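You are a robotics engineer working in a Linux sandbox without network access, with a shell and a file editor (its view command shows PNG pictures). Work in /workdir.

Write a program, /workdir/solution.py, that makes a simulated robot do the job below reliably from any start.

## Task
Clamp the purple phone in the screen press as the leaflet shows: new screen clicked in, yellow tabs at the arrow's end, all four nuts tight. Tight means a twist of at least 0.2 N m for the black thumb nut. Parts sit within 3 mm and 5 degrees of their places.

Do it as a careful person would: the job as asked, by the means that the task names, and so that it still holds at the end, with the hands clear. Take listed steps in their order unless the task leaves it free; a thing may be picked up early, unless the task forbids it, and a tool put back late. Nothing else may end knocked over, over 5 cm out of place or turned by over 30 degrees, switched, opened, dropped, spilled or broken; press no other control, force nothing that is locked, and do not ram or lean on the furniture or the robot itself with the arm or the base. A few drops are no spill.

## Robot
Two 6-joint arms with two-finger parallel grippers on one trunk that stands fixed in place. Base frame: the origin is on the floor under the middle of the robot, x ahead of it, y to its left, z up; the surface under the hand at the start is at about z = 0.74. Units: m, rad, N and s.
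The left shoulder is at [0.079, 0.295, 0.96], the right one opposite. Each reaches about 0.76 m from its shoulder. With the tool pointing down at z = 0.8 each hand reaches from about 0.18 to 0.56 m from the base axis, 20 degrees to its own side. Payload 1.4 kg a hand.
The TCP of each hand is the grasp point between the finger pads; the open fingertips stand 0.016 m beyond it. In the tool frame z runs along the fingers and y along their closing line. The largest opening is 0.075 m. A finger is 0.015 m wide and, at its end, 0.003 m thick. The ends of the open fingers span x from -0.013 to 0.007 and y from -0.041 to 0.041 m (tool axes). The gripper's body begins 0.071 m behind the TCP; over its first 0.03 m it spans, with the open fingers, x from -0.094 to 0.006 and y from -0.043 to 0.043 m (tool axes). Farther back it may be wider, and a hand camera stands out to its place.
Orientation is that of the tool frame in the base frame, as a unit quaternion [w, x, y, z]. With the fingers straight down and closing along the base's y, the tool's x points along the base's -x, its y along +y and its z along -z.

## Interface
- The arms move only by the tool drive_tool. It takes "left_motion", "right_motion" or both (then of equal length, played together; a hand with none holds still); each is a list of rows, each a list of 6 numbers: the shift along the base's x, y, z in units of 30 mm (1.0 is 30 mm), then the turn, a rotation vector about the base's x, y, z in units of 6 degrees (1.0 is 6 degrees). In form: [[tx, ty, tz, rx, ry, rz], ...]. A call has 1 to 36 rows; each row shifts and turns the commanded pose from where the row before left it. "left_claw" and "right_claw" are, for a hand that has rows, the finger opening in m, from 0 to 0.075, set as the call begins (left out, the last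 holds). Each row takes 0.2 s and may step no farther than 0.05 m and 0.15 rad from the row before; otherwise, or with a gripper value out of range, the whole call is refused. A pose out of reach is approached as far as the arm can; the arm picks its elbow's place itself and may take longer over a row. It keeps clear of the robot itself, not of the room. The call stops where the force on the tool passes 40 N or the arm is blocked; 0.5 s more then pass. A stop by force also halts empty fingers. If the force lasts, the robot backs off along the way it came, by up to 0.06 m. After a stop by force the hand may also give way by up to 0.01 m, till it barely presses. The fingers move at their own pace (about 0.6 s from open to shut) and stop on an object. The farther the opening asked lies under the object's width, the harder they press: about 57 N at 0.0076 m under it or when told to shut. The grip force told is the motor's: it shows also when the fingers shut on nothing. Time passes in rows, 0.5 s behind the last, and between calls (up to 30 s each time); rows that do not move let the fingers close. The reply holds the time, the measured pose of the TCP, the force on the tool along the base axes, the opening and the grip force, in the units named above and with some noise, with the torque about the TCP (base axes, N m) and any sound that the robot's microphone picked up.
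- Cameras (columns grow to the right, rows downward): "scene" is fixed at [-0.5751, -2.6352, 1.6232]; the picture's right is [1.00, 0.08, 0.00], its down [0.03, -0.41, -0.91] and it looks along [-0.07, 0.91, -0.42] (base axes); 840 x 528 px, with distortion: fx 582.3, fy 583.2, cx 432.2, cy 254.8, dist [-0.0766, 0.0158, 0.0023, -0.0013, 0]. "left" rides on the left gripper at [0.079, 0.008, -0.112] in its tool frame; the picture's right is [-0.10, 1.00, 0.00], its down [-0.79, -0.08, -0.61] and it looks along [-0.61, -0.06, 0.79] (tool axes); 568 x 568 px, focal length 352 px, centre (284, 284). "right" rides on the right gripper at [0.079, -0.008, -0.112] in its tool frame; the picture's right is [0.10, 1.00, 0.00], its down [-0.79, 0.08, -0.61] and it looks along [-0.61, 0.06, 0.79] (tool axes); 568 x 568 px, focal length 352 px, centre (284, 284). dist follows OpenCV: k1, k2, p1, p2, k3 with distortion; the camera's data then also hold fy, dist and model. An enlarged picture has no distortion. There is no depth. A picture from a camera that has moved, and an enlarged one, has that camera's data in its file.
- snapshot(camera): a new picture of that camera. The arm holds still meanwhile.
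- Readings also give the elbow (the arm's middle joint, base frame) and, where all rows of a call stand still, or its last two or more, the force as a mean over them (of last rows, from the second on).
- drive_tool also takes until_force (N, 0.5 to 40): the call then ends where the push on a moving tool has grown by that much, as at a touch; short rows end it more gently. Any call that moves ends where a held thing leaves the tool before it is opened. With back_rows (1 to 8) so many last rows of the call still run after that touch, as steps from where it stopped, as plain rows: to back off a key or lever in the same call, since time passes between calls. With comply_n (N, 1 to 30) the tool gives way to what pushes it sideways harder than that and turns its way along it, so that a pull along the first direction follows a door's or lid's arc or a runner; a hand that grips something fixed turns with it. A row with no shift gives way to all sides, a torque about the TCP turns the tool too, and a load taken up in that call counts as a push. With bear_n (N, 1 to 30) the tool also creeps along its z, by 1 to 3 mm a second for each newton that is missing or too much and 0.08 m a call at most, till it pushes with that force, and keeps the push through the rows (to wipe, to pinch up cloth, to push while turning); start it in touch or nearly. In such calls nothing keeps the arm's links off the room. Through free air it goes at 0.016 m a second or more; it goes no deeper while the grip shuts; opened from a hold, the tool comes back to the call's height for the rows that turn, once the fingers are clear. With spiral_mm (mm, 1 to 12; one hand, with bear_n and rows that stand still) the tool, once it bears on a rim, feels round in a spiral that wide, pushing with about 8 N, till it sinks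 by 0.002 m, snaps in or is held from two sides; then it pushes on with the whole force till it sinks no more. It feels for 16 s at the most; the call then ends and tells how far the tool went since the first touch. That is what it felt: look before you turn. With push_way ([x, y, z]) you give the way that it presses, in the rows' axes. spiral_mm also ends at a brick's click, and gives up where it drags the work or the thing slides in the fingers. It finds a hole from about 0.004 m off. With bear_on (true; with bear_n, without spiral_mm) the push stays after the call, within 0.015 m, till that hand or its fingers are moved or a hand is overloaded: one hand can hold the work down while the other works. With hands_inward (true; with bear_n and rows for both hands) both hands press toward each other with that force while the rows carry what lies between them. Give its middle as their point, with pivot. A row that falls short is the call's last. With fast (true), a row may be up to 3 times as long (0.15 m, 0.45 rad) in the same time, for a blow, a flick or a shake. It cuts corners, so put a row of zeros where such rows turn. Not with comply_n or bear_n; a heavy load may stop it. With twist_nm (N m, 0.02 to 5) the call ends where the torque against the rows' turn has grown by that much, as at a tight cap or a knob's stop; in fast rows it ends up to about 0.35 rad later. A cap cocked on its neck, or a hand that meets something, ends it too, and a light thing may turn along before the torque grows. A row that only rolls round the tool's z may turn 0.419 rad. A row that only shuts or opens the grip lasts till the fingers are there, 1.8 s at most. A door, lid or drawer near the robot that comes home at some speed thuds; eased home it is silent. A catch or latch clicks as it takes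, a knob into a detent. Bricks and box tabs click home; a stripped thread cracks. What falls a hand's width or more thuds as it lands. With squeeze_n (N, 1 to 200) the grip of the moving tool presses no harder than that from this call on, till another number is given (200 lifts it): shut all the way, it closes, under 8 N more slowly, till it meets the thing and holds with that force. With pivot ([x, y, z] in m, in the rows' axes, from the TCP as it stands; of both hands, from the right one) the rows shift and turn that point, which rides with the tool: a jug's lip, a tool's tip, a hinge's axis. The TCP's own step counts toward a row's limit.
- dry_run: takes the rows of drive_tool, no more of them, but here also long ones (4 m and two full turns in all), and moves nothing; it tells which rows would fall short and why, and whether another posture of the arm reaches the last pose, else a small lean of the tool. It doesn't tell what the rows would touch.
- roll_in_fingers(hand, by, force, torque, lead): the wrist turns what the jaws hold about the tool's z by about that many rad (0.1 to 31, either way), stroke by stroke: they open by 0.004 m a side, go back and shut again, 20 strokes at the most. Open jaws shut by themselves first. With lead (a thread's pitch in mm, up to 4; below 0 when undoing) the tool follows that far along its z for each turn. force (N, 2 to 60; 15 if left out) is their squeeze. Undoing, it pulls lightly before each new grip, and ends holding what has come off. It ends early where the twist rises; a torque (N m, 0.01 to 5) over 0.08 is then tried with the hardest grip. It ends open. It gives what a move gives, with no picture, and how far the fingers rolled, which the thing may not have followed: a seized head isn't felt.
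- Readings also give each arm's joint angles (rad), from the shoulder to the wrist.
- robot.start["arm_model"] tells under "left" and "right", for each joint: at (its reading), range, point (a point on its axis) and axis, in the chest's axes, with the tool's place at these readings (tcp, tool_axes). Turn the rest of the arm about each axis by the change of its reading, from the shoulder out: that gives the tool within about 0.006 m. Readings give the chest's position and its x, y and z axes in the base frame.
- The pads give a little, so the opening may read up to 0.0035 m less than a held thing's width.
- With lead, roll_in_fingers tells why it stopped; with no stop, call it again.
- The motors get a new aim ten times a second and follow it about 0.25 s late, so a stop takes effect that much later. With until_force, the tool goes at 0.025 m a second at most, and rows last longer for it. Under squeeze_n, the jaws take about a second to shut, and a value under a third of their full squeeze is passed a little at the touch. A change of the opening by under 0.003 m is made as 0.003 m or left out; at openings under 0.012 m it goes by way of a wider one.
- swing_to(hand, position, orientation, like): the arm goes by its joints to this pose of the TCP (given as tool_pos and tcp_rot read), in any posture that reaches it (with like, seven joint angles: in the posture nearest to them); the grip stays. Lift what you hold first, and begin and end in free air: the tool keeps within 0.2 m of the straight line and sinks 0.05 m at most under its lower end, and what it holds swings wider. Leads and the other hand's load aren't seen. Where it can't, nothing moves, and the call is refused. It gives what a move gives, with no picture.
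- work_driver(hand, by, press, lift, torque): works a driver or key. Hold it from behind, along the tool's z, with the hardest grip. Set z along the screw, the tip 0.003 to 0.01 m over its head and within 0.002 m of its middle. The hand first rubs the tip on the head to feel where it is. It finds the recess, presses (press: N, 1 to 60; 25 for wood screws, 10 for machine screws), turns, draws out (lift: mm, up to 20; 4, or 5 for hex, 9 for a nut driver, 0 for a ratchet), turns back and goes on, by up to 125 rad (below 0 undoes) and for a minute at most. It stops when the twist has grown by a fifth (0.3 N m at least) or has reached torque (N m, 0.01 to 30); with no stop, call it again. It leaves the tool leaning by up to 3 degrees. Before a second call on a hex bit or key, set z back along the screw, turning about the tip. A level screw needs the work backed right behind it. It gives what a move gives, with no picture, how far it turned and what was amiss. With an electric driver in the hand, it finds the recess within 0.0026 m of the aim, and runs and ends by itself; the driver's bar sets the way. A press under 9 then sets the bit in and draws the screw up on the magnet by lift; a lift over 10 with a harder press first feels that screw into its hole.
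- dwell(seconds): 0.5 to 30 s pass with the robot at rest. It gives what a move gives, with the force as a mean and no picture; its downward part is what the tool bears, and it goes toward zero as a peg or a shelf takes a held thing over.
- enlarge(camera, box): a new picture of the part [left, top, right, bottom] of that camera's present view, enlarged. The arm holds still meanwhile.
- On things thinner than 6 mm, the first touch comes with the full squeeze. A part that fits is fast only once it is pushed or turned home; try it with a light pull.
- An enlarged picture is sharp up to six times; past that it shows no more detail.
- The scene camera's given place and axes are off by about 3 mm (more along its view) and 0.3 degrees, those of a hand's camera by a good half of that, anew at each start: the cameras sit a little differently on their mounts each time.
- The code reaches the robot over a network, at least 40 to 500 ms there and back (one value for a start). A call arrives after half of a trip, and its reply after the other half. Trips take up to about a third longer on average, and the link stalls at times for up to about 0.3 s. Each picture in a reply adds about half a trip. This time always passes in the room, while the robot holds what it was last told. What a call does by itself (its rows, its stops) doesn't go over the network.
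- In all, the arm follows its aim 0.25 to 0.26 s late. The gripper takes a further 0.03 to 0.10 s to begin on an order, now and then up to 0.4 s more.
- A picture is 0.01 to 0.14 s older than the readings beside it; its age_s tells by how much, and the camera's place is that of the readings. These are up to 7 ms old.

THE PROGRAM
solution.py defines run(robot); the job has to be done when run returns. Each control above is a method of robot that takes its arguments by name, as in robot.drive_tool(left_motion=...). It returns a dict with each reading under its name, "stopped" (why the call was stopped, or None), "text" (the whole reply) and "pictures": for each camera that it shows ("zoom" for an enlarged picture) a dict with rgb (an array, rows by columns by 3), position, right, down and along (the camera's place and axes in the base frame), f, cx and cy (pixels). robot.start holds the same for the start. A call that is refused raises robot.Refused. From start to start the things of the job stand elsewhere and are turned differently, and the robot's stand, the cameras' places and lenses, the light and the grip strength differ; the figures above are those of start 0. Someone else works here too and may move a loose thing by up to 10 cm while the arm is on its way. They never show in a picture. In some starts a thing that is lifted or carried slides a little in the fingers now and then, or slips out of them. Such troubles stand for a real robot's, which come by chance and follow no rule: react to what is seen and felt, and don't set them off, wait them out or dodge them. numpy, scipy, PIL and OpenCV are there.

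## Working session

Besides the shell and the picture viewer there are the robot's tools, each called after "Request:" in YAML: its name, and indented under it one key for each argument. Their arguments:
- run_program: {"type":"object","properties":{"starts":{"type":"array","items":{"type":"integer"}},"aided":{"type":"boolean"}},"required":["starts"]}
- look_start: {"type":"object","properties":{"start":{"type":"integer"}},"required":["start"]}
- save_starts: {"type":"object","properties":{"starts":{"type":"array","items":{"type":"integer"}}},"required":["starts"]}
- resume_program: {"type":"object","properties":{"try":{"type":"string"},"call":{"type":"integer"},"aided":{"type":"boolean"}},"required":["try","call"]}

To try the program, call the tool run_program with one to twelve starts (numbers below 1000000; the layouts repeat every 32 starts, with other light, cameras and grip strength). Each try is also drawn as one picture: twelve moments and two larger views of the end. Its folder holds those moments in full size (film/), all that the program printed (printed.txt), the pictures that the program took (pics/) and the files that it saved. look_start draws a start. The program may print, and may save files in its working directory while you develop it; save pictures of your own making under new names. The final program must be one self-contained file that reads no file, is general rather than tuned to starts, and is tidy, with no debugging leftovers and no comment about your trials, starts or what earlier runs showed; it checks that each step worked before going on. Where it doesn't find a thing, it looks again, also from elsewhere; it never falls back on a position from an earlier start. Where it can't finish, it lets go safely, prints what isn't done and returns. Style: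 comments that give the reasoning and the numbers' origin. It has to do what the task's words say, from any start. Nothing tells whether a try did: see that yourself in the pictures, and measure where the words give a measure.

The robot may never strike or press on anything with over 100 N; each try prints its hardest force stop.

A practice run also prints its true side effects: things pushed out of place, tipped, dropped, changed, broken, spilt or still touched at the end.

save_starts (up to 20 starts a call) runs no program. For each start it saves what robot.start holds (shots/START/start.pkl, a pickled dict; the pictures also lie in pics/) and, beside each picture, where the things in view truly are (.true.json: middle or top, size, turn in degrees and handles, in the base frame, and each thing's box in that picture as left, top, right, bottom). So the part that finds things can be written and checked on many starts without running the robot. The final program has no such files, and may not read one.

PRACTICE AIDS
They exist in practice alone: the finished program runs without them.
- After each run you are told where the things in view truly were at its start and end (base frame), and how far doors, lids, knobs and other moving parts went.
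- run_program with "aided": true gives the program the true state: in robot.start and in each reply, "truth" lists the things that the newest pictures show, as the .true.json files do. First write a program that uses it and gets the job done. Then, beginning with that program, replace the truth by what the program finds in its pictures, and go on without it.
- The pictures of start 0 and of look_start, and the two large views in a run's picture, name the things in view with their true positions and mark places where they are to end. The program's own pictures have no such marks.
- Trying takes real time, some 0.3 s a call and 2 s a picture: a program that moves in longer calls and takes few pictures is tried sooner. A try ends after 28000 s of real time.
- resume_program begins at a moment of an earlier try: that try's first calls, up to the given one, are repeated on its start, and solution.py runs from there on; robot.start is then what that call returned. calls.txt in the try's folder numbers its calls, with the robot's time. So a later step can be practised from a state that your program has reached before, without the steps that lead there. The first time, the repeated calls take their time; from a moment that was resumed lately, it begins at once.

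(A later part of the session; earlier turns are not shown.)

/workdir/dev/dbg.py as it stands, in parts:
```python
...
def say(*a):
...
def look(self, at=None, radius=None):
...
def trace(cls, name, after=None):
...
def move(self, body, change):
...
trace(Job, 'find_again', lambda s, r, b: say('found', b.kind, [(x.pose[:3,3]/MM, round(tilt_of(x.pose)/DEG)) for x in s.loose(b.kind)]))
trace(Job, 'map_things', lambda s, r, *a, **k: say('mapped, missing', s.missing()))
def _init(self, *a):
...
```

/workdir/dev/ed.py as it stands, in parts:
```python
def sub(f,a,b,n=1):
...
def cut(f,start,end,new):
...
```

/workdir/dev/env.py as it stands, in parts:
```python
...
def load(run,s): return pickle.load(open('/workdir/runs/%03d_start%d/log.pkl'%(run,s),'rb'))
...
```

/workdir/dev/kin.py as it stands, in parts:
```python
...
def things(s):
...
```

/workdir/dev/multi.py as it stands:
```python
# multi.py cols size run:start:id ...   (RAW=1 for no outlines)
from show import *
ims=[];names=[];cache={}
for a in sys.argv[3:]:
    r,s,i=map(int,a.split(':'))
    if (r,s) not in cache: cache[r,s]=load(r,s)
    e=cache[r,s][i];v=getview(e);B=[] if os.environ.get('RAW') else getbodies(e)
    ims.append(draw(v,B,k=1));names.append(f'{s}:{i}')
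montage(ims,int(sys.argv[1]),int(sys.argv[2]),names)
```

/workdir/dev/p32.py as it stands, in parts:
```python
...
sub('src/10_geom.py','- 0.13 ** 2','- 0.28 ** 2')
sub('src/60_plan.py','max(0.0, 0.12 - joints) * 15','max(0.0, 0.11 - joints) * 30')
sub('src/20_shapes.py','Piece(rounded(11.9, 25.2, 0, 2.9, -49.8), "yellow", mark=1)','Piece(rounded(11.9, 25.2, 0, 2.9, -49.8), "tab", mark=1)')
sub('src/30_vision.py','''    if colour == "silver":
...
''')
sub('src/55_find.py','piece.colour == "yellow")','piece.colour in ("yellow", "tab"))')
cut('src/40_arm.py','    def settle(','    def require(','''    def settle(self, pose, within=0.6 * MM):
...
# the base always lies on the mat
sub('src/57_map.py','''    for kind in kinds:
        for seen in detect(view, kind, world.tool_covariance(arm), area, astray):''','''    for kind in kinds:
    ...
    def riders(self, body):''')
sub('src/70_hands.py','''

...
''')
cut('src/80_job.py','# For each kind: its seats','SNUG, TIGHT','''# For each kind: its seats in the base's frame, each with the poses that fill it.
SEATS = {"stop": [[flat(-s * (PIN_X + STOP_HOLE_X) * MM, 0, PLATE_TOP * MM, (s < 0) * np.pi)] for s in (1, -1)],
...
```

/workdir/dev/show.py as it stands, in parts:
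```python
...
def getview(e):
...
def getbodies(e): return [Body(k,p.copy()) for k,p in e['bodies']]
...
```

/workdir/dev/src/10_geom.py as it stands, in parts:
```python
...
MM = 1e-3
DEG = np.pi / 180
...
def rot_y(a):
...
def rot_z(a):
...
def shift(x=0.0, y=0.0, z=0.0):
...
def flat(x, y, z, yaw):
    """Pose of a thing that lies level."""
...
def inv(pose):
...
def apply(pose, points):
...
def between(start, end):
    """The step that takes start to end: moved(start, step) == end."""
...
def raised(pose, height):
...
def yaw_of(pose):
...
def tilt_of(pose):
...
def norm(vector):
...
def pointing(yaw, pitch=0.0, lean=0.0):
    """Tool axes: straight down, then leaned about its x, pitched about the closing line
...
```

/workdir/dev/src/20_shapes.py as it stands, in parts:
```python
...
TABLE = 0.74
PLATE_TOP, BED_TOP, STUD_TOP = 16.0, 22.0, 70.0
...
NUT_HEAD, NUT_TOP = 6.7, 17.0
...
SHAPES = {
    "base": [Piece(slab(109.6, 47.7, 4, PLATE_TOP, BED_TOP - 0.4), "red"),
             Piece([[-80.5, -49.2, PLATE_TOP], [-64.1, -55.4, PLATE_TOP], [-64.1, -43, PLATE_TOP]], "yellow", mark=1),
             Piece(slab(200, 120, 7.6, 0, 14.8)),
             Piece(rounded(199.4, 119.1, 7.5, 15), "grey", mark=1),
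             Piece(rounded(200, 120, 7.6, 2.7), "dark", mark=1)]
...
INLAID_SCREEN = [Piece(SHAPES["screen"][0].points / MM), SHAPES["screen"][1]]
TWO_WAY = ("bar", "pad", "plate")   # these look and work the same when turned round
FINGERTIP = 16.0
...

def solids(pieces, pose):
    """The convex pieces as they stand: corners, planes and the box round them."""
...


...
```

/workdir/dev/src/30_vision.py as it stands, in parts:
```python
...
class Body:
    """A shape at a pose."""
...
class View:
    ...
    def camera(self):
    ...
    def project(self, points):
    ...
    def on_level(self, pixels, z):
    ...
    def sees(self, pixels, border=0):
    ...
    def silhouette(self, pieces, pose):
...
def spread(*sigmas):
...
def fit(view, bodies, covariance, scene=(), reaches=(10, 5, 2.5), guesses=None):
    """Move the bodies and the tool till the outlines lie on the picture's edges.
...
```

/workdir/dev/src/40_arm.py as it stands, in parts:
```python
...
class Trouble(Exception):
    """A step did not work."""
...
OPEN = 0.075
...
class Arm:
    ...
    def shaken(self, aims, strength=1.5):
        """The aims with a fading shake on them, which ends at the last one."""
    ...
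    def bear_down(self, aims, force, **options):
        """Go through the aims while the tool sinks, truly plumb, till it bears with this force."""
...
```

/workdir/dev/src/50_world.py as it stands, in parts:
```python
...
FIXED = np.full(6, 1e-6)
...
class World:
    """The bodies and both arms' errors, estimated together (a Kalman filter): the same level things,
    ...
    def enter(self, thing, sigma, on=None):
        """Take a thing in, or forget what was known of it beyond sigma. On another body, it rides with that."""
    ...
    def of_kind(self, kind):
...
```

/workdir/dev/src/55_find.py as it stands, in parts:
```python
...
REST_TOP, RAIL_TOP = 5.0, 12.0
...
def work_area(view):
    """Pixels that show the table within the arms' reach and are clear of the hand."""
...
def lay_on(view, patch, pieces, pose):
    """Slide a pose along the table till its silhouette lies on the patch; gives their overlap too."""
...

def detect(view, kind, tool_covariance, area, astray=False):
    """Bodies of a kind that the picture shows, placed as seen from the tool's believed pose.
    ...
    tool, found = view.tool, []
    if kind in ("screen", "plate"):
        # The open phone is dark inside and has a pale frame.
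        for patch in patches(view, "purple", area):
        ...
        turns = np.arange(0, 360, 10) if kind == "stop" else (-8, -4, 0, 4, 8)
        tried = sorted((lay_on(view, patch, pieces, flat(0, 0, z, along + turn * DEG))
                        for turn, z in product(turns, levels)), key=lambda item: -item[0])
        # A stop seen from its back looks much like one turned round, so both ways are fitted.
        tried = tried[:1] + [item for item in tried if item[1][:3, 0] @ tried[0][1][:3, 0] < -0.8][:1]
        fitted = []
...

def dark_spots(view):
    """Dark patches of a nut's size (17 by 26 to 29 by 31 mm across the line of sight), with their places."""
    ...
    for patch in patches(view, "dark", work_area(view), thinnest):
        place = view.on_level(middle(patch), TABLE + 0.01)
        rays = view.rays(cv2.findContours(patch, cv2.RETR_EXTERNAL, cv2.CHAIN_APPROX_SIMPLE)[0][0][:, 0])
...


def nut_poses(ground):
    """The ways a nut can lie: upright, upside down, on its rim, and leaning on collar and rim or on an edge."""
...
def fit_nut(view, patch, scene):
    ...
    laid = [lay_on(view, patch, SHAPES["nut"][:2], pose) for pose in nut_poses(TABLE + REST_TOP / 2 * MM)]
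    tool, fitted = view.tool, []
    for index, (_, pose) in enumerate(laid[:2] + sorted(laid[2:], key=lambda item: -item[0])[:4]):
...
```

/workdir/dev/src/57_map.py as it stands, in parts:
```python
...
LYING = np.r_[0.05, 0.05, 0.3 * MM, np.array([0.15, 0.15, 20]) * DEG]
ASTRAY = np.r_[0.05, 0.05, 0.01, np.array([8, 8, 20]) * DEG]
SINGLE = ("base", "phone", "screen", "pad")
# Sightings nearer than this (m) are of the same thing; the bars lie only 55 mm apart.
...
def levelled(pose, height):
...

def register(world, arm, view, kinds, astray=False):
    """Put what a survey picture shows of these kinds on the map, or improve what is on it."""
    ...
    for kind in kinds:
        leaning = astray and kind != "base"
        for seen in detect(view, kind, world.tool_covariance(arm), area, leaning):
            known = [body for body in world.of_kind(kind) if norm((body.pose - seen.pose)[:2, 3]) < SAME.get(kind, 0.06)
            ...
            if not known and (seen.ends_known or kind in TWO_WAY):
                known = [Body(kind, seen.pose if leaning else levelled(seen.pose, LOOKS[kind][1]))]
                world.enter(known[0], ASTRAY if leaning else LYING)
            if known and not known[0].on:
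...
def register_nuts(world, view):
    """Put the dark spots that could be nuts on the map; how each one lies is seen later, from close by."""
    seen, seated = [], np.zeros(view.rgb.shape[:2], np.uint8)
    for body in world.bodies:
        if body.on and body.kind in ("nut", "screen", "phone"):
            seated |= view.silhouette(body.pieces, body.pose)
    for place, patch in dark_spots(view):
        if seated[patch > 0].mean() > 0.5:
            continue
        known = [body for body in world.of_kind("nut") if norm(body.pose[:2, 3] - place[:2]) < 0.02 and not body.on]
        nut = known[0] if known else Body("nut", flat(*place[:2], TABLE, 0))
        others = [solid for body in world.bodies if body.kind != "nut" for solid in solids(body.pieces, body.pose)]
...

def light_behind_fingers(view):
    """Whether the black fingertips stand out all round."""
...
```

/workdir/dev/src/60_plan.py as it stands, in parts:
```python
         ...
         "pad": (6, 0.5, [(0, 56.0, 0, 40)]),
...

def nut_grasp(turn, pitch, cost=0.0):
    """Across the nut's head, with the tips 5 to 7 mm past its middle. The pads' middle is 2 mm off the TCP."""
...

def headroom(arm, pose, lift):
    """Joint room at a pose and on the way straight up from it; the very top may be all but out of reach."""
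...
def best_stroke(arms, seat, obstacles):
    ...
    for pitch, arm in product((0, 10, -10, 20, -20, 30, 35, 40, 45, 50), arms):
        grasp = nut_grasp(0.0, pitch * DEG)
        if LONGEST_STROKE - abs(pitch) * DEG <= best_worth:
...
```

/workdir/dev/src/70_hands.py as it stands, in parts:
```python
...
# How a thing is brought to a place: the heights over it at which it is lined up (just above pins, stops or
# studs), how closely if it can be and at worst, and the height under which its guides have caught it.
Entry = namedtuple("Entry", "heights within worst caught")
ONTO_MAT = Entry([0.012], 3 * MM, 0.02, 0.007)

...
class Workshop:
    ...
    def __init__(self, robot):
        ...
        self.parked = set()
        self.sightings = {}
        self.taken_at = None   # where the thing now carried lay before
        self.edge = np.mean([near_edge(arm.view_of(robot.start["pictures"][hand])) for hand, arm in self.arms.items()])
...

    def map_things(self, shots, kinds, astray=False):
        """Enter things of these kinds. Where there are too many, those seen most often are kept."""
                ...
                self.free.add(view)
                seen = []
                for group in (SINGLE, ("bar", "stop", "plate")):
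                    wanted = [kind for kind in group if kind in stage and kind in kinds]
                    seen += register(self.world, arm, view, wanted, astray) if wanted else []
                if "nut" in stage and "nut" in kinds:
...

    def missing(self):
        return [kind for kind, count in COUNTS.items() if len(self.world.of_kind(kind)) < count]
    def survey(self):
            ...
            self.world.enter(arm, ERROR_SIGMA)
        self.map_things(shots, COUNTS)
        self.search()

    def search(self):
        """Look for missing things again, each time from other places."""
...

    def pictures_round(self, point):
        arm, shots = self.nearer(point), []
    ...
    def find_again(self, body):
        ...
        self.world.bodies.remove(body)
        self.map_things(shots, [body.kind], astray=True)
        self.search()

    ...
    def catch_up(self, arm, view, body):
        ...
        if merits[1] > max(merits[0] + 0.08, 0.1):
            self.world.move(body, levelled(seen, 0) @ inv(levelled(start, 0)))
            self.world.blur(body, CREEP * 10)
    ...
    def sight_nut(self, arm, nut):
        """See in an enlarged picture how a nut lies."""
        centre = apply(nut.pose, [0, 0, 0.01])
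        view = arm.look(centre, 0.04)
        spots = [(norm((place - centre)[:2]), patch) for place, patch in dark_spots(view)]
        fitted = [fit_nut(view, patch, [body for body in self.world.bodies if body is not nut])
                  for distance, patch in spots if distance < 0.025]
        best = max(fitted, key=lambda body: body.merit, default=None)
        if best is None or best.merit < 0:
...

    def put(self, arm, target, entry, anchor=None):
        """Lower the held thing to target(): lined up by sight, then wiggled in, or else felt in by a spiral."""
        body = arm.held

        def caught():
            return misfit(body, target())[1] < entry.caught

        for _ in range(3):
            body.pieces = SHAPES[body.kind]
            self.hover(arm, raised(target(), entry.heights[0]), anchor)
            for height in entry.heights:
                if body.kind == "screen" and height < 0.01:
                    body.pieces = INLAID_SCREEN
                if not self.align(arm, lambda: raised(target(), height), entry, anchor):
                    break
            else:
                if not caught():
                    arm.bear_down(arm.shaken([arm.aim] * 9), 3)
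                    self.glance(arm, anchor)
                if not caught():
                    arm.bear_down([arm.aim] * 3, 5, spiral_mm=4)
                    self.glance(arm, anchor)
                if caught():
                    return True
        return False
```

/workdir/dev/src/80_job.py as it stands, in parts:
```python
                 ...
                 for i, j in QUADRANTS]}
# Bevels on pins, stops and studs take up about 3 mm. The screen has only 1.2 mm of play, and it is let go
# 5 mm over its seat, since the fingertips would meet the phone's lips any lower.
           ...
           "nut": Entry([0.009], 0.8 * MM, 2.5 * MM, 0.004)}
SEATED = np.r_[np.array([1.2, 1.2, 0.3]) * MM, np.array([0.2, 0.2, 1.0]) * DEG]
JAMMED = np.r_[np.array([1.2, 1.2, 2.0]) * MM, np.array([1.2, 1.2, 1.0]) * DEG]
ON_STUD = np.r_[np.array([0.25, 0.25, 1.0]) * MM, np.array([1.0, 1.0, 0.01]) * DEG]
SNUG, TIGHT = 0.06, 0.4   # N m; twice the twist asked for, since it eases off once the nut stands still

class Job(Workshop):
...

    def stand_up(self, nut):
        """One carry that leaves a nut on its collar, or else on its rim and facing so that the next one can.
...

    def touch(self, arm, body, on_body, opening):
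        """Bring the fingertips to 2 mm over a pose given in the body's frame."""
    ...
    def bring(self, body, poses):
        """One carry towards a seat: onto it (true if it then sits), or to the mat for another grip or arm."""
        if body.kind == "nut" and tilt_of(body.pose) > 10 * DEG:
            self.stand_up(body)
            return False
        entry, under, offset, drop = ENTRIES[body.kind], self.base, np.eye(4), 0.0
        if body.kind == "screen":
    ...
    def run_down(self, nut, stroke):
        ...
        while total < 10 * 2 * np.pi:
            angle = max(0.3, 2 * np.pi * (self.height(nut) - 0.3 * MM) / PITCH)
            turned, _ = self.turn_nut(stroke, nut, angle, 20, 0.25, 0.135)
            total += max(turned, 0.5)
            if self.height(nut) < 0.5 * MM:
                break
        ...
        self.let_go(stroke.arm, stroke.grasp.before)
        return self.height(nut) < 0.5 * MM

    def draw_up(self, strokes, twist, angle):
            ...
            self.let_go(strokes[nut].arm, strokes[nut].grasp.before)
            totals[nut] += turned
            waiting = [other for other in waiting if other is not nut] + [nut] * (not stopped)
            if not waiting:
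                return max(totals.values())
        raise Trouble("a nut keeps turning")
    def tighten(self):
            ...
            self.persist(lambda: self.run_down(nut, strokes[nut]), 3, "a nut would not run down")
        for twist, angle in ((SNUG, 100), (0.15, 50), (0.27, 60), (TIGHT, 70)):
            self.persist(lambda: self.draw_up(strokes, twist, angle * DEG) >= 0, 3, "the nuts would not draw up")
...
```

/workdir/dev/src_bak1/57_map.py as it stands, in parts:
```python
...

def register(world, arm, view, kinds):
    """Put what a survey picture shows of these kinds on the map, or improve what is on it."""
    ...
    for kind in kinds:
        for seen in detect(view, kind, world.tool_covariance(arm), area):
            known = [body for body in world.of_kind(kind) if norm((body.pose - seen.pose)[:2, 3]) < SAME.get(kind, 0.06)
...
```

```bash
cd /workdir/dev && grep -h heard ../runs/038_start1/v.txt | sed -E 's/.*\[//' | sort | uniq -c; cat env.py; cat > t32.py <<'EOF'
from show import *
L=load(38,21);C=spread(np.full(3,.7*MM),np.full(3,.15*DEG))
for i in (18,19,20,23,24,25):
    v=getview(L[i])
    for a in (False,True):
        print(i,a,[(np.round(b.pose[:3,3]/MM).tolist(),round(tilt_of(b.pose)/DEG),round(yaw_of(b.pose)/DEG),round(b.support,2)) for b in detect(v,'stop',C,work_area(v),a)])
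EOF
python3 t32.py; RAW=1 python3 multi.py 3 400 38:21:18 38:21:19 38:21:20
```

```text
     15 'heard: pop']
     15 'heard: snap']
import sys,glob,pickle,json,time;sys.path.insert(0,'/workdir/dev')
for f in sorted(glob.glob('/workdir/dev/src/*.py')): exec(compile(open(f).read(),f,'exec'))
from lm import montage
from kin import things
np.set_printoptions(precision=2,suppress=True,linewidth=180)
NAMES={'screen press base':'base','purple phone':'phone','new black screen':'screen','yellow cushion pad':'pad','pressure plate':'plate','red clamp bar':'bar','blue end stop':'stop','black thumb nut':'nut'}
def load(run,s): return pickle.load(open('/workdir/runs/%03d_start%d/log.pkl'%(run,s),'rb'))
class Fake:
    def __init__(s,n): s.start=pickle.load(open(f'/workdir/shots/{n}/start.pkl','rb'))
def mkview(a,e):
    a.reply=e['reply']
    return View(dict(rgb=e['rgb'],f=e['f'],cx=e['c'][0],cy=e['c'][1]),a.tool,a.mount,hand_shape(round(a.width,4)),a.gain)
def draw(v,bodies,scene=(),k=1):
    im=np.clip(v.rgb,0,255).astype(np.uint8);im=cv2.resize(im,None,fx=k,fy=k,interpolation=cv2.INTER_CUBIC)
    for b in bodies:
        P,N,O=outline(v,b,list(bodies)+list(scene))
        if not len(P): continue
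        uv=v.project(apply(b.pose,P))
        for u in uv: cv2.circle(im,tuple(((u+.5)*k*8-4).astype(int)),8,(255,0,255),-1,cv2.LINE_AA,3)
    return im
18 False [([404.0, 198.0, 739.0], 0, 77, 0.66)]
18 True [([406.0, 196.0, 735.0], 5, 77, 0.93)]
19 False [([414.0, 135.0, 740.0], 0, 102, 0.94), ([404.0, 197.0, 739.0], 0, 77, 0.91)]
19 True [([414.0, 135.0, 740.0], 1, 102, 0.96), ([404.0, 193.0, 739.0], 9, 77, 0.9)]
20 False [([414.0, 135.0, 740.0], 0, 102, 0.95), ([404.0, 197.0, 740.0], 0, 77, 0.97)]
20 True [([415.0, 134.0, 738.0], 2, 103, 1.0), ([404.0, 197.0, 739.0], 0, 77, 0.98)]
23 False [([404.0, 199.0, 740.0], 0, 77, 0.98), ([414.0, 137.0, 740.0], 0, 102, 0.98)]
23 True [([407.0, 199.0, 736.0], 6, 78, 0.97), ([414.0, 137.0, 740.0], 1, 102, 0.96)]
24 False [([414.0, 136.0, 740.0], 0, 102, 0.97), ([404.0, 198.0, 740.0], 0, 77, 1.0)]
24 True [([414.0, 136.0, 740.0], 0, 102, 0.97), ([404.0, 198.0, 739.0], 1, 77, 1.0)]
25 False [([413.0, 136.0, 740.0], 0, 102, 0.94), ([403.0, 198.0, 740.0], 0, 77, 0.79)]
25 True [([413.0, 136.0, 738.0], 1, 102, 0.9), ([403.0, 195.0, 738.0], 6, 77, 0.93)]
```

View /workdir/dev/v.png

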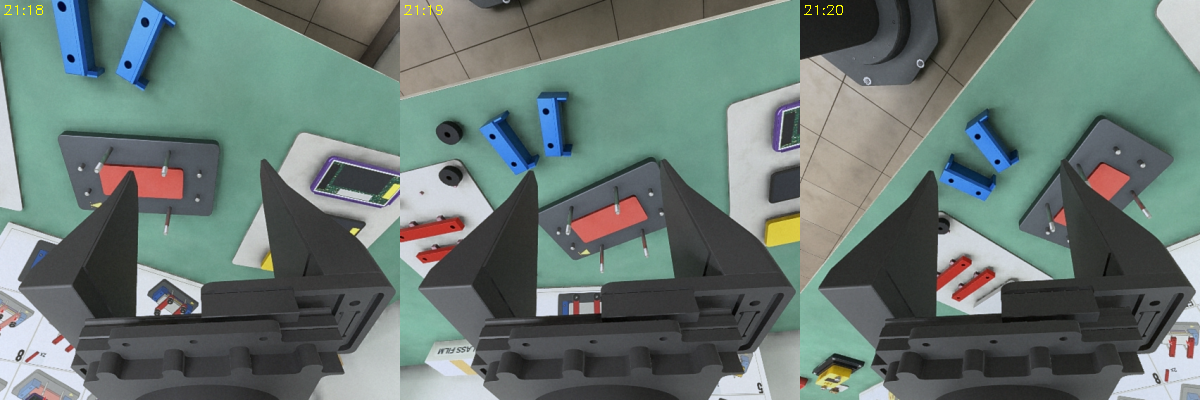

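```bash
cd /workdir/dev && cp -r src src_bak3 && cat > p40.py <<'EOF'
from ed import *
# ---- finding
sub('src/20_shapes.py','''def solids(pieces, pose):''','''def grounded(kind, pose, level=0.0):
    """The pose, raised till the thing's lowest point is at this height."""
    return raised(pose, level - min(apply(pose, piece.points)[:, 2].min() for piece in SHAPES[kind]))


def solids(pieces, pose):''')
sub('src/55_find.py','def detect(view, kind, tool_covariance, area, astray=False):','def detect(view, kind, tool_covariance, area, astray=False, attitude=np.eye(4)):')
sub('src/55_find.py','    if kind in ("screen", "plate"):\n','    if kind in ("screen", "plate") and not astray:\n')
sub('src/55_find.py','''        tried = sorted((lay_on(view, patch, pieces, flat(0, 0, z, along + turn * DEG))
''','''        tried = sorted((lay_on(view, patch, pieces, flat(0, 0, z, along + turn * DEG) @ grounded(kind, attitude))
''')
sub('src/55_find.py','if item[1][:3, 0] @ tried[0][1][:3, 0] < -0.8]','if item[1][:3, 1] @ tried[0][1][:3, 1] < -0.8]')
sub('src/55_find.py','''def dark_spots(view):''','''def dark_spots(view, ground=TABLE):''')
sub('src/55_find.py','place = view.on_level(middle(patch), TABLE + 0.01)','place = view.on_level(middle(patch), ground + 0.01)')
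cut('src/55_find.py','def nut_poses(','    tool, fitted = view.tool, []','''def fit_nut(view, patch, scene, ground=TABLE + REST_TOP / 2 * MM):
    """The nut that explains a dark patch best; upright unless another way fits clearly better. It may lie
    upright, upside down, on its rim, or leaning. Its apparent size tells the mat from a rest."""
    ways = [(0, 0), (180, 0)] + list(product((25, 45, 68, 90), range(0, 360, 20)))
    laid = [lay_on(view, patch, SHAPES["nut"][:2], grounded("nut", rot_z(heading * DEG) @ rot_y(tilt * DEG), ground))
            for tilt, heading in ways]
''')
sub('src/57_map.py','ASTRAY = np.r_[0.05, 0.05, 0.01, np.array([8, 8, 20]) * DEG]\n','''# The same for a thing that has just been found again, lying squarely or leaning on something.
SQUARE = np.r_[np.array([3, 3, 0.5]) * MM, np.array([0.3, 0.3, 4]) * DEG]
LEANING = np.r_[np.array([4, 4, 4]) * MM, np.array([5, 5, 5]) * DEG]
# What a stray thing may lie on: mat, rest, rails, base, bed, stops, plate, bars.
SURFACES = TABLE + np.array([0, REST_TOP, RAIL_TOP, PLATE_TOP, BED_TOP, 30, 42, 49, 59]) * MM
''')
sub('src/57_map.py','def register(world, arm, view, kinds, astray=False):','def register(world, arm, view, kinds):')
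sub('src/57_map.py','''        leaning = astray and kind != "base"
        for seen in detect(view, kind, world.tool_covariance(arm), area, leaning):''','''        for seen in detect(view, kind, world.tool_covariance(arm), area):''')
sub('src/57_map.py','seen.pose if leaning else ','')
sub('src/57_map.py','ASTRAY if leaning else ','')
sub('src/57_map.py','''    seen, seated = [], np.zeros(view.rgb.shape[:2], np.uint8)
    for body in world.bodies:
        if body.on and body.kind in ("nut", "screen", "phone"):
            seated |= view.silhouette(body.pieces, body.pose)
    for place, patch in dark_spots(view):
        if seated[patch > 0].mean() > 0.5:
            continue
        known = [body for body in world.of_kind("nut") if norm(body.pose[:2, 3] - place[:2]) < 0.02 and not body.on]
''','''    seen = []
    for place, patch in dark_spots(view):
        known = [body for body in world.of_kind("nut") if norm(body.pose[:2, 3] - place[:2]) < 0.02]
''')
sub('src/57_map.py','''def light_behind_fingers(''','''def strays(world, view, kind, tool_covariance):
    """What a picture shows of a kind beyond the things on the map, each with the attitude it is nearest to."""
    if kind == "nut":
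        found = [(fit_nut(view, patch, world.bodies), None) for _, patch in dark_spots(view)]
    else:
        found = [(body, rot_y(tip * DEG)) for tip in ((0, 90, -90) if kind == "stop" else (0,))
                 for body in detect(view, kind, tool_covariance, work_area(view), kind != "base", rot_y(tip * DEG))]
    for body, attitude in found:
        shape = view.silhouette(body.pieces, body.pose) > 0
        if (body.ends_known or kind in TWO_WAY) and shape.any() and all(
                view.silhouette(other.pieces, other.pose)[shape].mean() < 0.6 for other in world.of_kind(kind)):
            yield body, attitude


def explanations(view, body, attitude):
    """One picture leaves open how far off a thing is. These are the poses along its line of sight at which
    it would lie squarely on some surface, and lastly the leaning one that was seen."""
    pose = body.pose
    if attitude is not None:
        pose = flat(*pose[:3, 3], np.arctan2(-pose[0, 1], pose[1, 1])) @ attitude
    centre, eye = apply(body.pose, body.pieces[0].points).mean(0), view.camera[:3, 3]
    for level in SURFACES[:1] if body.kind == "base" else SURFACES:
        lying = grounded(body.kind, pose, level)
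        now = apply(lying, body.pieces[0].points).mean(0)
        yield shift(*(eye + (centre - eye) * (now[2] - eye[2]) / (centre[2] - eye[2]) - now)) @ lying, SQUARE
    yield body.pose, LEANING


def agreement(views, body, sigma, scene):
    """Fit a body to several pictures in turn; gives the share of its outline that all of them then bear out."""
    covariance, found, sought = spread(sigma), 0.0, 20.0
    for last, (view, tool_covariance) in product((False, True), views):
        prior, tool = spread(FIXED, FIXED), view.tool
        prior[:6, :6] += 0.0 if last else covariance
        prior[6:, 6:] += tool_covariance
        posterior = fit(view, [body], prior, scene, (2.5,) if last else (6, 3, 2.5))
        view.tool = tool
        if last:
            found, sought = found + body.support * body.samples, sought + body.samples
        else:
            covariance = posterior[:6, :6] + spread(sigma / 4)
    return found / sought


def relocate(world, views, kind):
    """Enter the one stray thing of a kind that the pictures agree on best, if there is any."""
    tried = []
    for view, tool_covariance in views:
        for seen, attitude in strays(world, view, kind, tool_covariance):
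            for pose, sigma in explanations(view, seen, attitude):
                body = Body(kind, pose)
                near = [item for item in views if item[0].sees(item[0].project(pose[:3, 3]))]
                tried.append((agreement(near, body, sigma, world.bodies) - 0.04 * (sigma is LEANING), body, sigma))
    score, body, sigma = max(tried, key=lambda item: item[0], default=(0.0, None, None))
    if score > 0.55:
        world.enter(body, sigma)
    return score > 0.55


def light_behind_fingers(''')
cut('src/70_hands.py','    def map_things(','    def missing(','''    def map_things(self, shots):
        """Enter all things. Where there are too many of a kind, those seen most often are kept."""
        sightings = {}
        for groups in ((SINGLE, ("bar", "stop")), (("plate",), ("nut",))):
            for arm, view in self.replay(shots):
                self.free.add(view)
                for kinds in groups:
                    for body in register_nuts(self.world, view) if "nut" in kinds else register(self.world, arm, view, kinds):
                        sightings[body] = sightings.get(body, 0) + body.support
        for kind, count in COUNTS.items():
            for rank, body in enumerate(sorted(self.world.of_kind(kind), key=lambda body: -sightings.get(body, 0))):
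                if rank >= count or body not in sightings:
                    self.world.bodies.remove(body)

''')
sub('src/70_hands.py','        self.sightings = {}\n','')
sub('src/70_hands.py','''        self.map_things(shots, COUNTS)
        self.search()''','''        self.map_things(shots)
        self.search(shots)''')
cut('src/70_hands.py','    def search(','    def pictures_round(','''    def search(self, shots):
        """Look for missing things in these pictures, and then all over the table, each time from other places."""
        for jitter in (None, 0.35, -0.35, 0.7):
            if jitter and self.missing():
                shots = self.survey_pictures(jitter)
            views = [(view, self.world.tool_covariance(arm)) for arm, view in self.replay(shots)]
            for kind in self.missing():
                while kind in self.missing() and relocate(self.world, views, kind):
                    pass
        if self.missing():
            raise Trouble("cannot find: " + ", ".join(self.missing()))

''')
sub('src/70_hands.py','''        self.map_things(shots, [body.kind], astray=True)
        self.search()''','''        self.search(shots)''')
sub('src/70_hands.py','''            self.world.move(body, levelled(seen, 0) @ inv(levelled(start, 0)))''','''            self.world.move(body, flat(*seen[:2, 3], 0, between(start, seen)[5]) @ shift(*-start[:2, 3]))''')
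sub('src/70_hands.py','''        centre = apply(nut.pose, [0, 0, 0.01])
        view = arm.look(centre, 0.04)
        spots = [(norm((place - centre)[:2]), patch) for place, patch in dark_spots(view)]
        fitted = [fit_nut(view, patch, [body for body in self.world.bodies if body is not nut])
''','''        centre = apply(nut.pose, [0, 0, 0.01])
        ground = max(TABLE + REST_TOP / 2 * MM, (nut.pose - grounded("nut", nut.pose))[2, 3])
        view = arm.look(centre, 0.04)
        spots = [(norm((place - centre)[:2]), patch) for place, patch in dark_spots(view, ground)]
        fitted = [fit_nut(view, patch, [body for body in self.world.bodies if body is not nut], ground)
''')
# ---- a tipped stop
cut('src/60_plan.py','def nut_grasp(','def headroom(','''def round_grasp(kind, turn, pitch, cost=0.0):
    """Across a nut's head or a stop's length, from any side, with the tips 5 to 7 mm past the middle.
    The pads' middle is 2 mm off the TCP."""
    middle, width = (shift(z=(NUT_HEAD + NUT_TOP) / 2 * MM), 0.025) if kind == "nut" else (shift(-0.003, 0, 0.013), 0.068)
    past = GRIPS["nut"][1] - 2 * abs(np.sin(pitch))
    return Grasp(middle @ pointing(turn, pitch) @ shift(2 * MM, 0, (past - FINGERTIP) * MM), width, cost)


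def tipped(kind, pose):
    return tilt_of(pose) > {"nut": 10 * DEG, "stop": 45 * DEG}.get(kind, np.pi)


def grasps(kind, pose):
    """The ways to hold a thing that lies at this pose, the plainest first."""
    if kind != "nut" and not tipped(kind, pose):
        return side_grasps(kind)
    # A leaning nut is held by the level line across its head.
    turns = np.array([0, np.pi]) + (np.arctan2(-pose[2, 1], -pose[2, 0]) if kind == "nut" else 0)
    if kind == "nut" and not 10 * DEG < tilt_of(pose) < 170 * DEG:
        turns = np.arange(0, 360, 15) * DEG
    found = []
    for turn, pitch in product(turns, np.arange(-180, 180, 5) * DEG):
        slant = np.pi - tilt_of(pose @ pointing(turn, pitch))
        if slant < 50 * DEG:
            found.append(round_grasp(kind, turn, pitch, (abs(pitch) + slant) / (30 * DEG)))
    return sorted(found, key=lambda grasp: grasp.cost)


''')
sub('src/60_plan.py','nut_grasp(0.0, pitch * DEG)','round_grasp("nut", 0.0, pitch * DEG)')
cut('src/80_job.py','    def stand_up(','    def touch(','''    def stand_up(self, body):
        """One carry that leaves a tipped nut or stop upright, or else on its side and facing so that the next
        one can. Let go with up to 20 degrees of lean it rights itself: it would tip over only past 35."""
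        if body.kind == "nut":
            body.pose = body.pose @ rot_z(np.arctan2(-body.pose[2, 1], -body.pose[2, 0]))
        side = -DEG * np.sign(body.pose[2, 0])
        upright = sorted(((cost + lean / 8, pose) for lean in (0, 10, 20)
                          for cost, pose in self.spots(body, rot_y(lean * side))[:400]), key=lambda spot: spot[0])
        planner = self.planner(body)
        way = planner.direct(body.pose, upright, 0.015)
        if not way.arm:
            way = planner.relayed(body.pose, self.spots(body, rot_y(90 * side)), upright[:300], 0.015)
        if not way.arm:
            raise Trouble(f"a {body.kind} cannot be stood up")
        self.set_down(way, body)

''')
sub('src/80_job.py','''        if body.kind == "nut" and tilt_of(body.pose) > 10 * DEG:
            self.stand_up(body)
            return False
''','''        if tipped(body.kind, body.pose):
            self.stand_up(body)
            return False
        for pose in poses:
            # It may have fallen into its place.
            if max(misfit(body, self.base.pose @ pose)) < 0.004:
                arm = self.nearer(body.pose[:3, 3])
                self.travel(arm, self.viewpoint(arm, body.pose[:3, 3], 0.2), OPEN)
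                if self.sits(arm, body, pose):
                    return True
                break
''')
# ---- putting
sub('src/70_hands.py','''studs), how closely if it can be and at worst, and the height under which its guides have caught it.
Entry = namedtuple("Entry", "heights within worst caught")
ONTO_MAT = Entry([0.012], 3 * MM, 0.02, 0.007)''','''studs), how closely if it can be and at worst, the height under which it may be let go, and the pushes
# that are tried till then: a force (N) with a wiggle, or with the robot's own spiral search of that width.
Entry = namedtuple("Entry", "heights within worst caught pushes")
WIGGLES = [(3, 0), (4, 0)]
OVER_PINS = WIGGLES + [(5, 4), (4, 0), (8, 0)]
ONTO_MAT = Entry([0.012], 3 * MM, 0.02, 0.006, WIGGLES)''')
cut('src/70_hands.py','    def put(',None,'''    def put(self, arm, target, entry, anchor=None):
        """Line the held thing up over target() by sight, and lower it by feel. Its height in the fingers
        is known to 2 mm or so only, which later tries allow for."""
        body = arm.held
        for doubt in (0.0, 1.5 * MM, 3 * MM):
            body.pieces = SHAPES[body.kind]
            self.hover(arm, raised(target(), entry.heights[0]), anchor)
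            for height in entry.heights:
                if body.kind == "screen" and height < 0.01:
                    body.pieces = INLAID_SCREEN
                if not self.align(arm, lambda: raised(target(), height), entry, anchor):
                    break
            else:
                if not entry.pushes:
                    return True
                for force, spiral in entry.pushes:
                    if spiral:
                        arm.bear_down([arm.aim] * 3, force, spiral_mm=spiral)
                    else:
                        arm.bear_down(arm.shaken([arm.aim] * 9), force)
                    self.glance(arm, anchor)
                    if misfit(body, target())[1] < entry.caught + doubt:
                        return True
        return False
''')
cut('src/80_job.py','# Bevels on pins','SEATED =','''# The stops' bevels take up about 3 mm. A bar can hang on a ledge of the studs, 6 mm over its seat. The screen
# has 1.2 mm of play and is let go 5 mm over its seat: any lower, the fingertips would meet the phone's lips.
ENTRIES = {"stop": Entry([0.015], 0.9 * MM, 3 * MM, 0.004, OVER_PINS),
           "phone": Entry([0.023], 1.2 * MM, 3 * MM, 0.007, WIGGLES),
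           "screen": Entry([0.017, 0.005], 0.7 * MM, 1.2 * MM, 0.0, []),
           "pad": Entry([0.015], 1.2 * MM, 2.5 * MM, 0.005, WIGGLES),
           "plate": Entry([0.008], 0.9 * MM, 2 * MM, 0.003, WIGGLES),
           "bar": Entry([0.024], 0.9 * MM, 3 * MM, 0.003, OVER_PINS),
           "nut": Entry([0.009], 0.8 * MM, 2.5 * MM, 0.003, OVER_PINS)}
''')
# ---- tightening
sub('src/80_job.py','''SNUG, TIGHT = 0.06, 0.4 ''','''RUN_DOWN = -0.3 * MM  # a nut's height as seen, about 1 mm before it bears: the black rim shows it a little low
SNUG, TIGHT = 0.09, 0.4 ''')
sub('src/80_job.py','''(self.height(nut) - 0.3 * MM) / PITCH)''','''(self.height(nut) - RUN_DOWN + 0.2 * MM) / PITCH)''')
sub('src/80_job.py','''            if self.height(nut) < 0.5 * MM:''','''            if self.height(nut) < RUN_DOWN:''')
sub('src/80_job.py','''        return self.height(nut) < 0.5 * MM''','''        return self.height(nut) < RUN_DOWN''')
sub('src/80_job.py','''            totals[nut] += turned
            waiting = [other for other in waiting if other is not nut] + [nut] * (not stopped)''','''            totals[nut] += turned
            # The joints' friction can end the first light twist as it begins.
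            done = stopped and (twist > SNUG or turned > 8 * DEG or totals[nut] > turned)
            waiting = [other for other in waiting if other is not nut] + [nut] * (not done)''')
sub('src/80_job.py','((SNUG, 100), (0.15, 50), (0.27, 60), (TIGHT, 70))','((SNUG, 80), (0.18, 50), (0.28, 50), (TIGHT, 60))')
sub('dbg.py',"trace(Job, 'map_things',","trace(Job, 'search', lambda s, r, *a, **k: say('searched'))\ntrace(Job, 'map_things',")
EOF
python3 p40.py && cat > t33.py <<'EOF'
from show import *
# t33.py run start kind pics...: re-finding from logged pictures
L=load(int(sys.argv[1]),int(sys.argv[2]));kind=sys.argv[3];ids=list(map(int,sys.argv[5:]));drop=int(sys.argv[4])
C=spread(np.full(3,.7*MM),np.full(3,.15*DEG));W=World()
B=getbodies(L[ids[0]]);K=[b for b in B if b.kind==kind];print([np.round(b.pose[:3,3]/MM).tolist() for b in K])
for b in B:
    if b is not K[drop]: W.enter(b,LYING)
_ag=agreement;S=[]
def agreement(v,b,s,sc):
    r=_ag(v,b,s,sc);S.append((round(r,2),'L' if s is LEANING else 'S',np.round(b.pose[:3,3]/MM).tolist(),round(tilt_of(b.pose)/DEG)));return r
import builtins,env;env.agreement=agreement
t=time.time();print(relocate(W,[(getview(L[i]),C) for i in ids],kind),round(time.time()-t),'s',len(S));print(sorted(S)[::-1][:6])
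EOF
python3 t33.py 38 21 stop 0 18 19 20; python3 t33.py 38 21 stop 1 18 19 20; grep -m3 "pictures_round" <(sed -n '/trouble 92/,$p' ../runs/038_start2/v.txt); grep -A5 "trouble 3[35]" ../runs/038_start1/v.txt | grep pic;  grep -A6 "trouble 214" ../runs/028_start2/v.txt | grep pic
```

```text
[[415.0, 135.0, 740.0], [419.0, 248.0, 740.0]]
True 12 s 150
[(0.89, 'S', [414.0, 135.0, 740.0], 0), (0.89, 'S', [414.0, 135.0, 740.0], 0), (0.87, 'L', [414.0, 135.0, 739.0], 1), (0.87, 'L', [414.0, 135.0, 739.0], 0), (0.82, 'S', [413.0, 137.0, 744.0], 0), (0.82, 'S', [413.0, 137.0, 744.0], 0)]
[[415.0, 135.0, 740.0], [419.0, 248.0, 740.0]]
True 9 s 90
[(0.69, 'S', [404.0, 197.0, 740.0], 0), (0.67, 'S', [404.0, 197.0, 740.0], 0), (0.67, 'S', [404.0, 197.0, 740.0], 0), (0.66, 'L', [405.0, 195.0, 737.0], 2), (0.65, 'S', [403.0, 199.0, 744.0], 0), (0.64, 'S', [403.0, 199.0, 745.0], 0)]
  [pic 31 call 97 t 180 pictures_round<find_again]
  [pic 32 call 99 t 181 pictures_round<find_again]
  [pic 33 call 101 t 183 pictures_round<find_again]
  [pic 97 call 339 t 707 pictures_round<find_again]
  [pic 98 call 341 t 709 pictures_round<find_again]
  [pic 99 call 343 t 711 pictures_round<find_again]
  [pic 104 call 355 t 729 pictures_round<find_again]
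  [pic 105 call 357 t 731 pictures_round<find_again]
  [pic 106 call 359 t 733 pictures_round<find_again]
  [pic 63 call 218 t 417 pictures_round<find_again]
  [pic 64 call 220 t 419 pictures_round<find_again]
  [pic 65 call 222 t 421 pictures_round<find_again]
```

```bash
cd /workdir/dev; ls; wc -l src/*; cat build.sh; cat t33.py
```

```text
base0.py
blob.py
build.sh
bundle.py
calib.py
camerr.py
collect_arm.py
d1.py
d10.py
d11.py
d12.py
d13.py
d14.py
d15.py
d16.py
d2.py
d3.py
d4.py
d5.py
d6.py
d7.py
d8.py
d9.py
d_survey.py
dbg.py
ed.py
env.py
errdata.pkl
init.pkl
kin.py
kin0.py
layouts.png
layouts.py
lm.py
m.py
models0.py
multi.py
p32.py
p40.py
puts.sh
radial.pkl
resume.sh
seg.sh
show.py
src
src_bak1
src_bak2
src_bak3
sum.sh
t1.py
t10.py
t11.py
t12.py
t13.py
t14.py
t15.py
t16.py
t17.py
t18.py
t19.py
t2.py
t20.py
t21.py
t22.py
t23.py
t24.py
t25.py
t26.py
t27.py
t28.py
t29.py
t3.py
t30.py
t31.py
t32.py
t33.py
t4.py
t5.py
t6.py
t7.py
t8.py
t9.py
truthworld.py
turns.sh
v.png
v1.png
   162 src/10_geom.py
   136 src/20_shapes.py
   257 src/30_vision.py
   206 src/40_arm.py
   105 src/50_world.py
   158 src/55_find.py
   127 src/57_map.py
   229 src/60_plan.py
   379 src/70_hands.py
   373 src/80_job.py
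  2132 total
#!/bin/bash
# build.sh [extra files]: concatenate the sources (and test drivers) into solution.py
cd /workdir; cat dev/src/*.py "$@" > solution.py; python3 -m py_compile solution.py
from show import *
# t33.py run start kind pics...: re-finding from logged pictures
L=load(int(sys.argv[1]),int(sys.argv[2]));kind=sys.argv[3];ids=list(map(int,sys.argv[5:]));drop=int(sys.argv[4])
C=spread(np.full(3,.7*MM),np.full(3,.15*DEG));W=World()
B=getbodies(L[ids[0]]);K=[b for b in B if b.kind==kind];print([np.round(b.pose[:3,3]/MM).tolist() for b in K])
for b in B:
    if b is not K[drop]: W.enter(b,LYING)
_ag=agreement;S=[]
def agreement(v,b,s,sc):
    r=_ag(v,b,s,sc);S.append((round(r,2),'L' if s is LEANING else 'S',np.round(b.pose[:3,3]/MM).tolist(),round(tilt_of(b.pose)/DEG)));return r
import builtins,env;env.agreement=agreement
t=time.time();print(relocate(W,[(getview(L[i]),C) for i in ids],kind),round(time.time()-t),'s',len(S));print(sorted(S)[::-1][:6])
```

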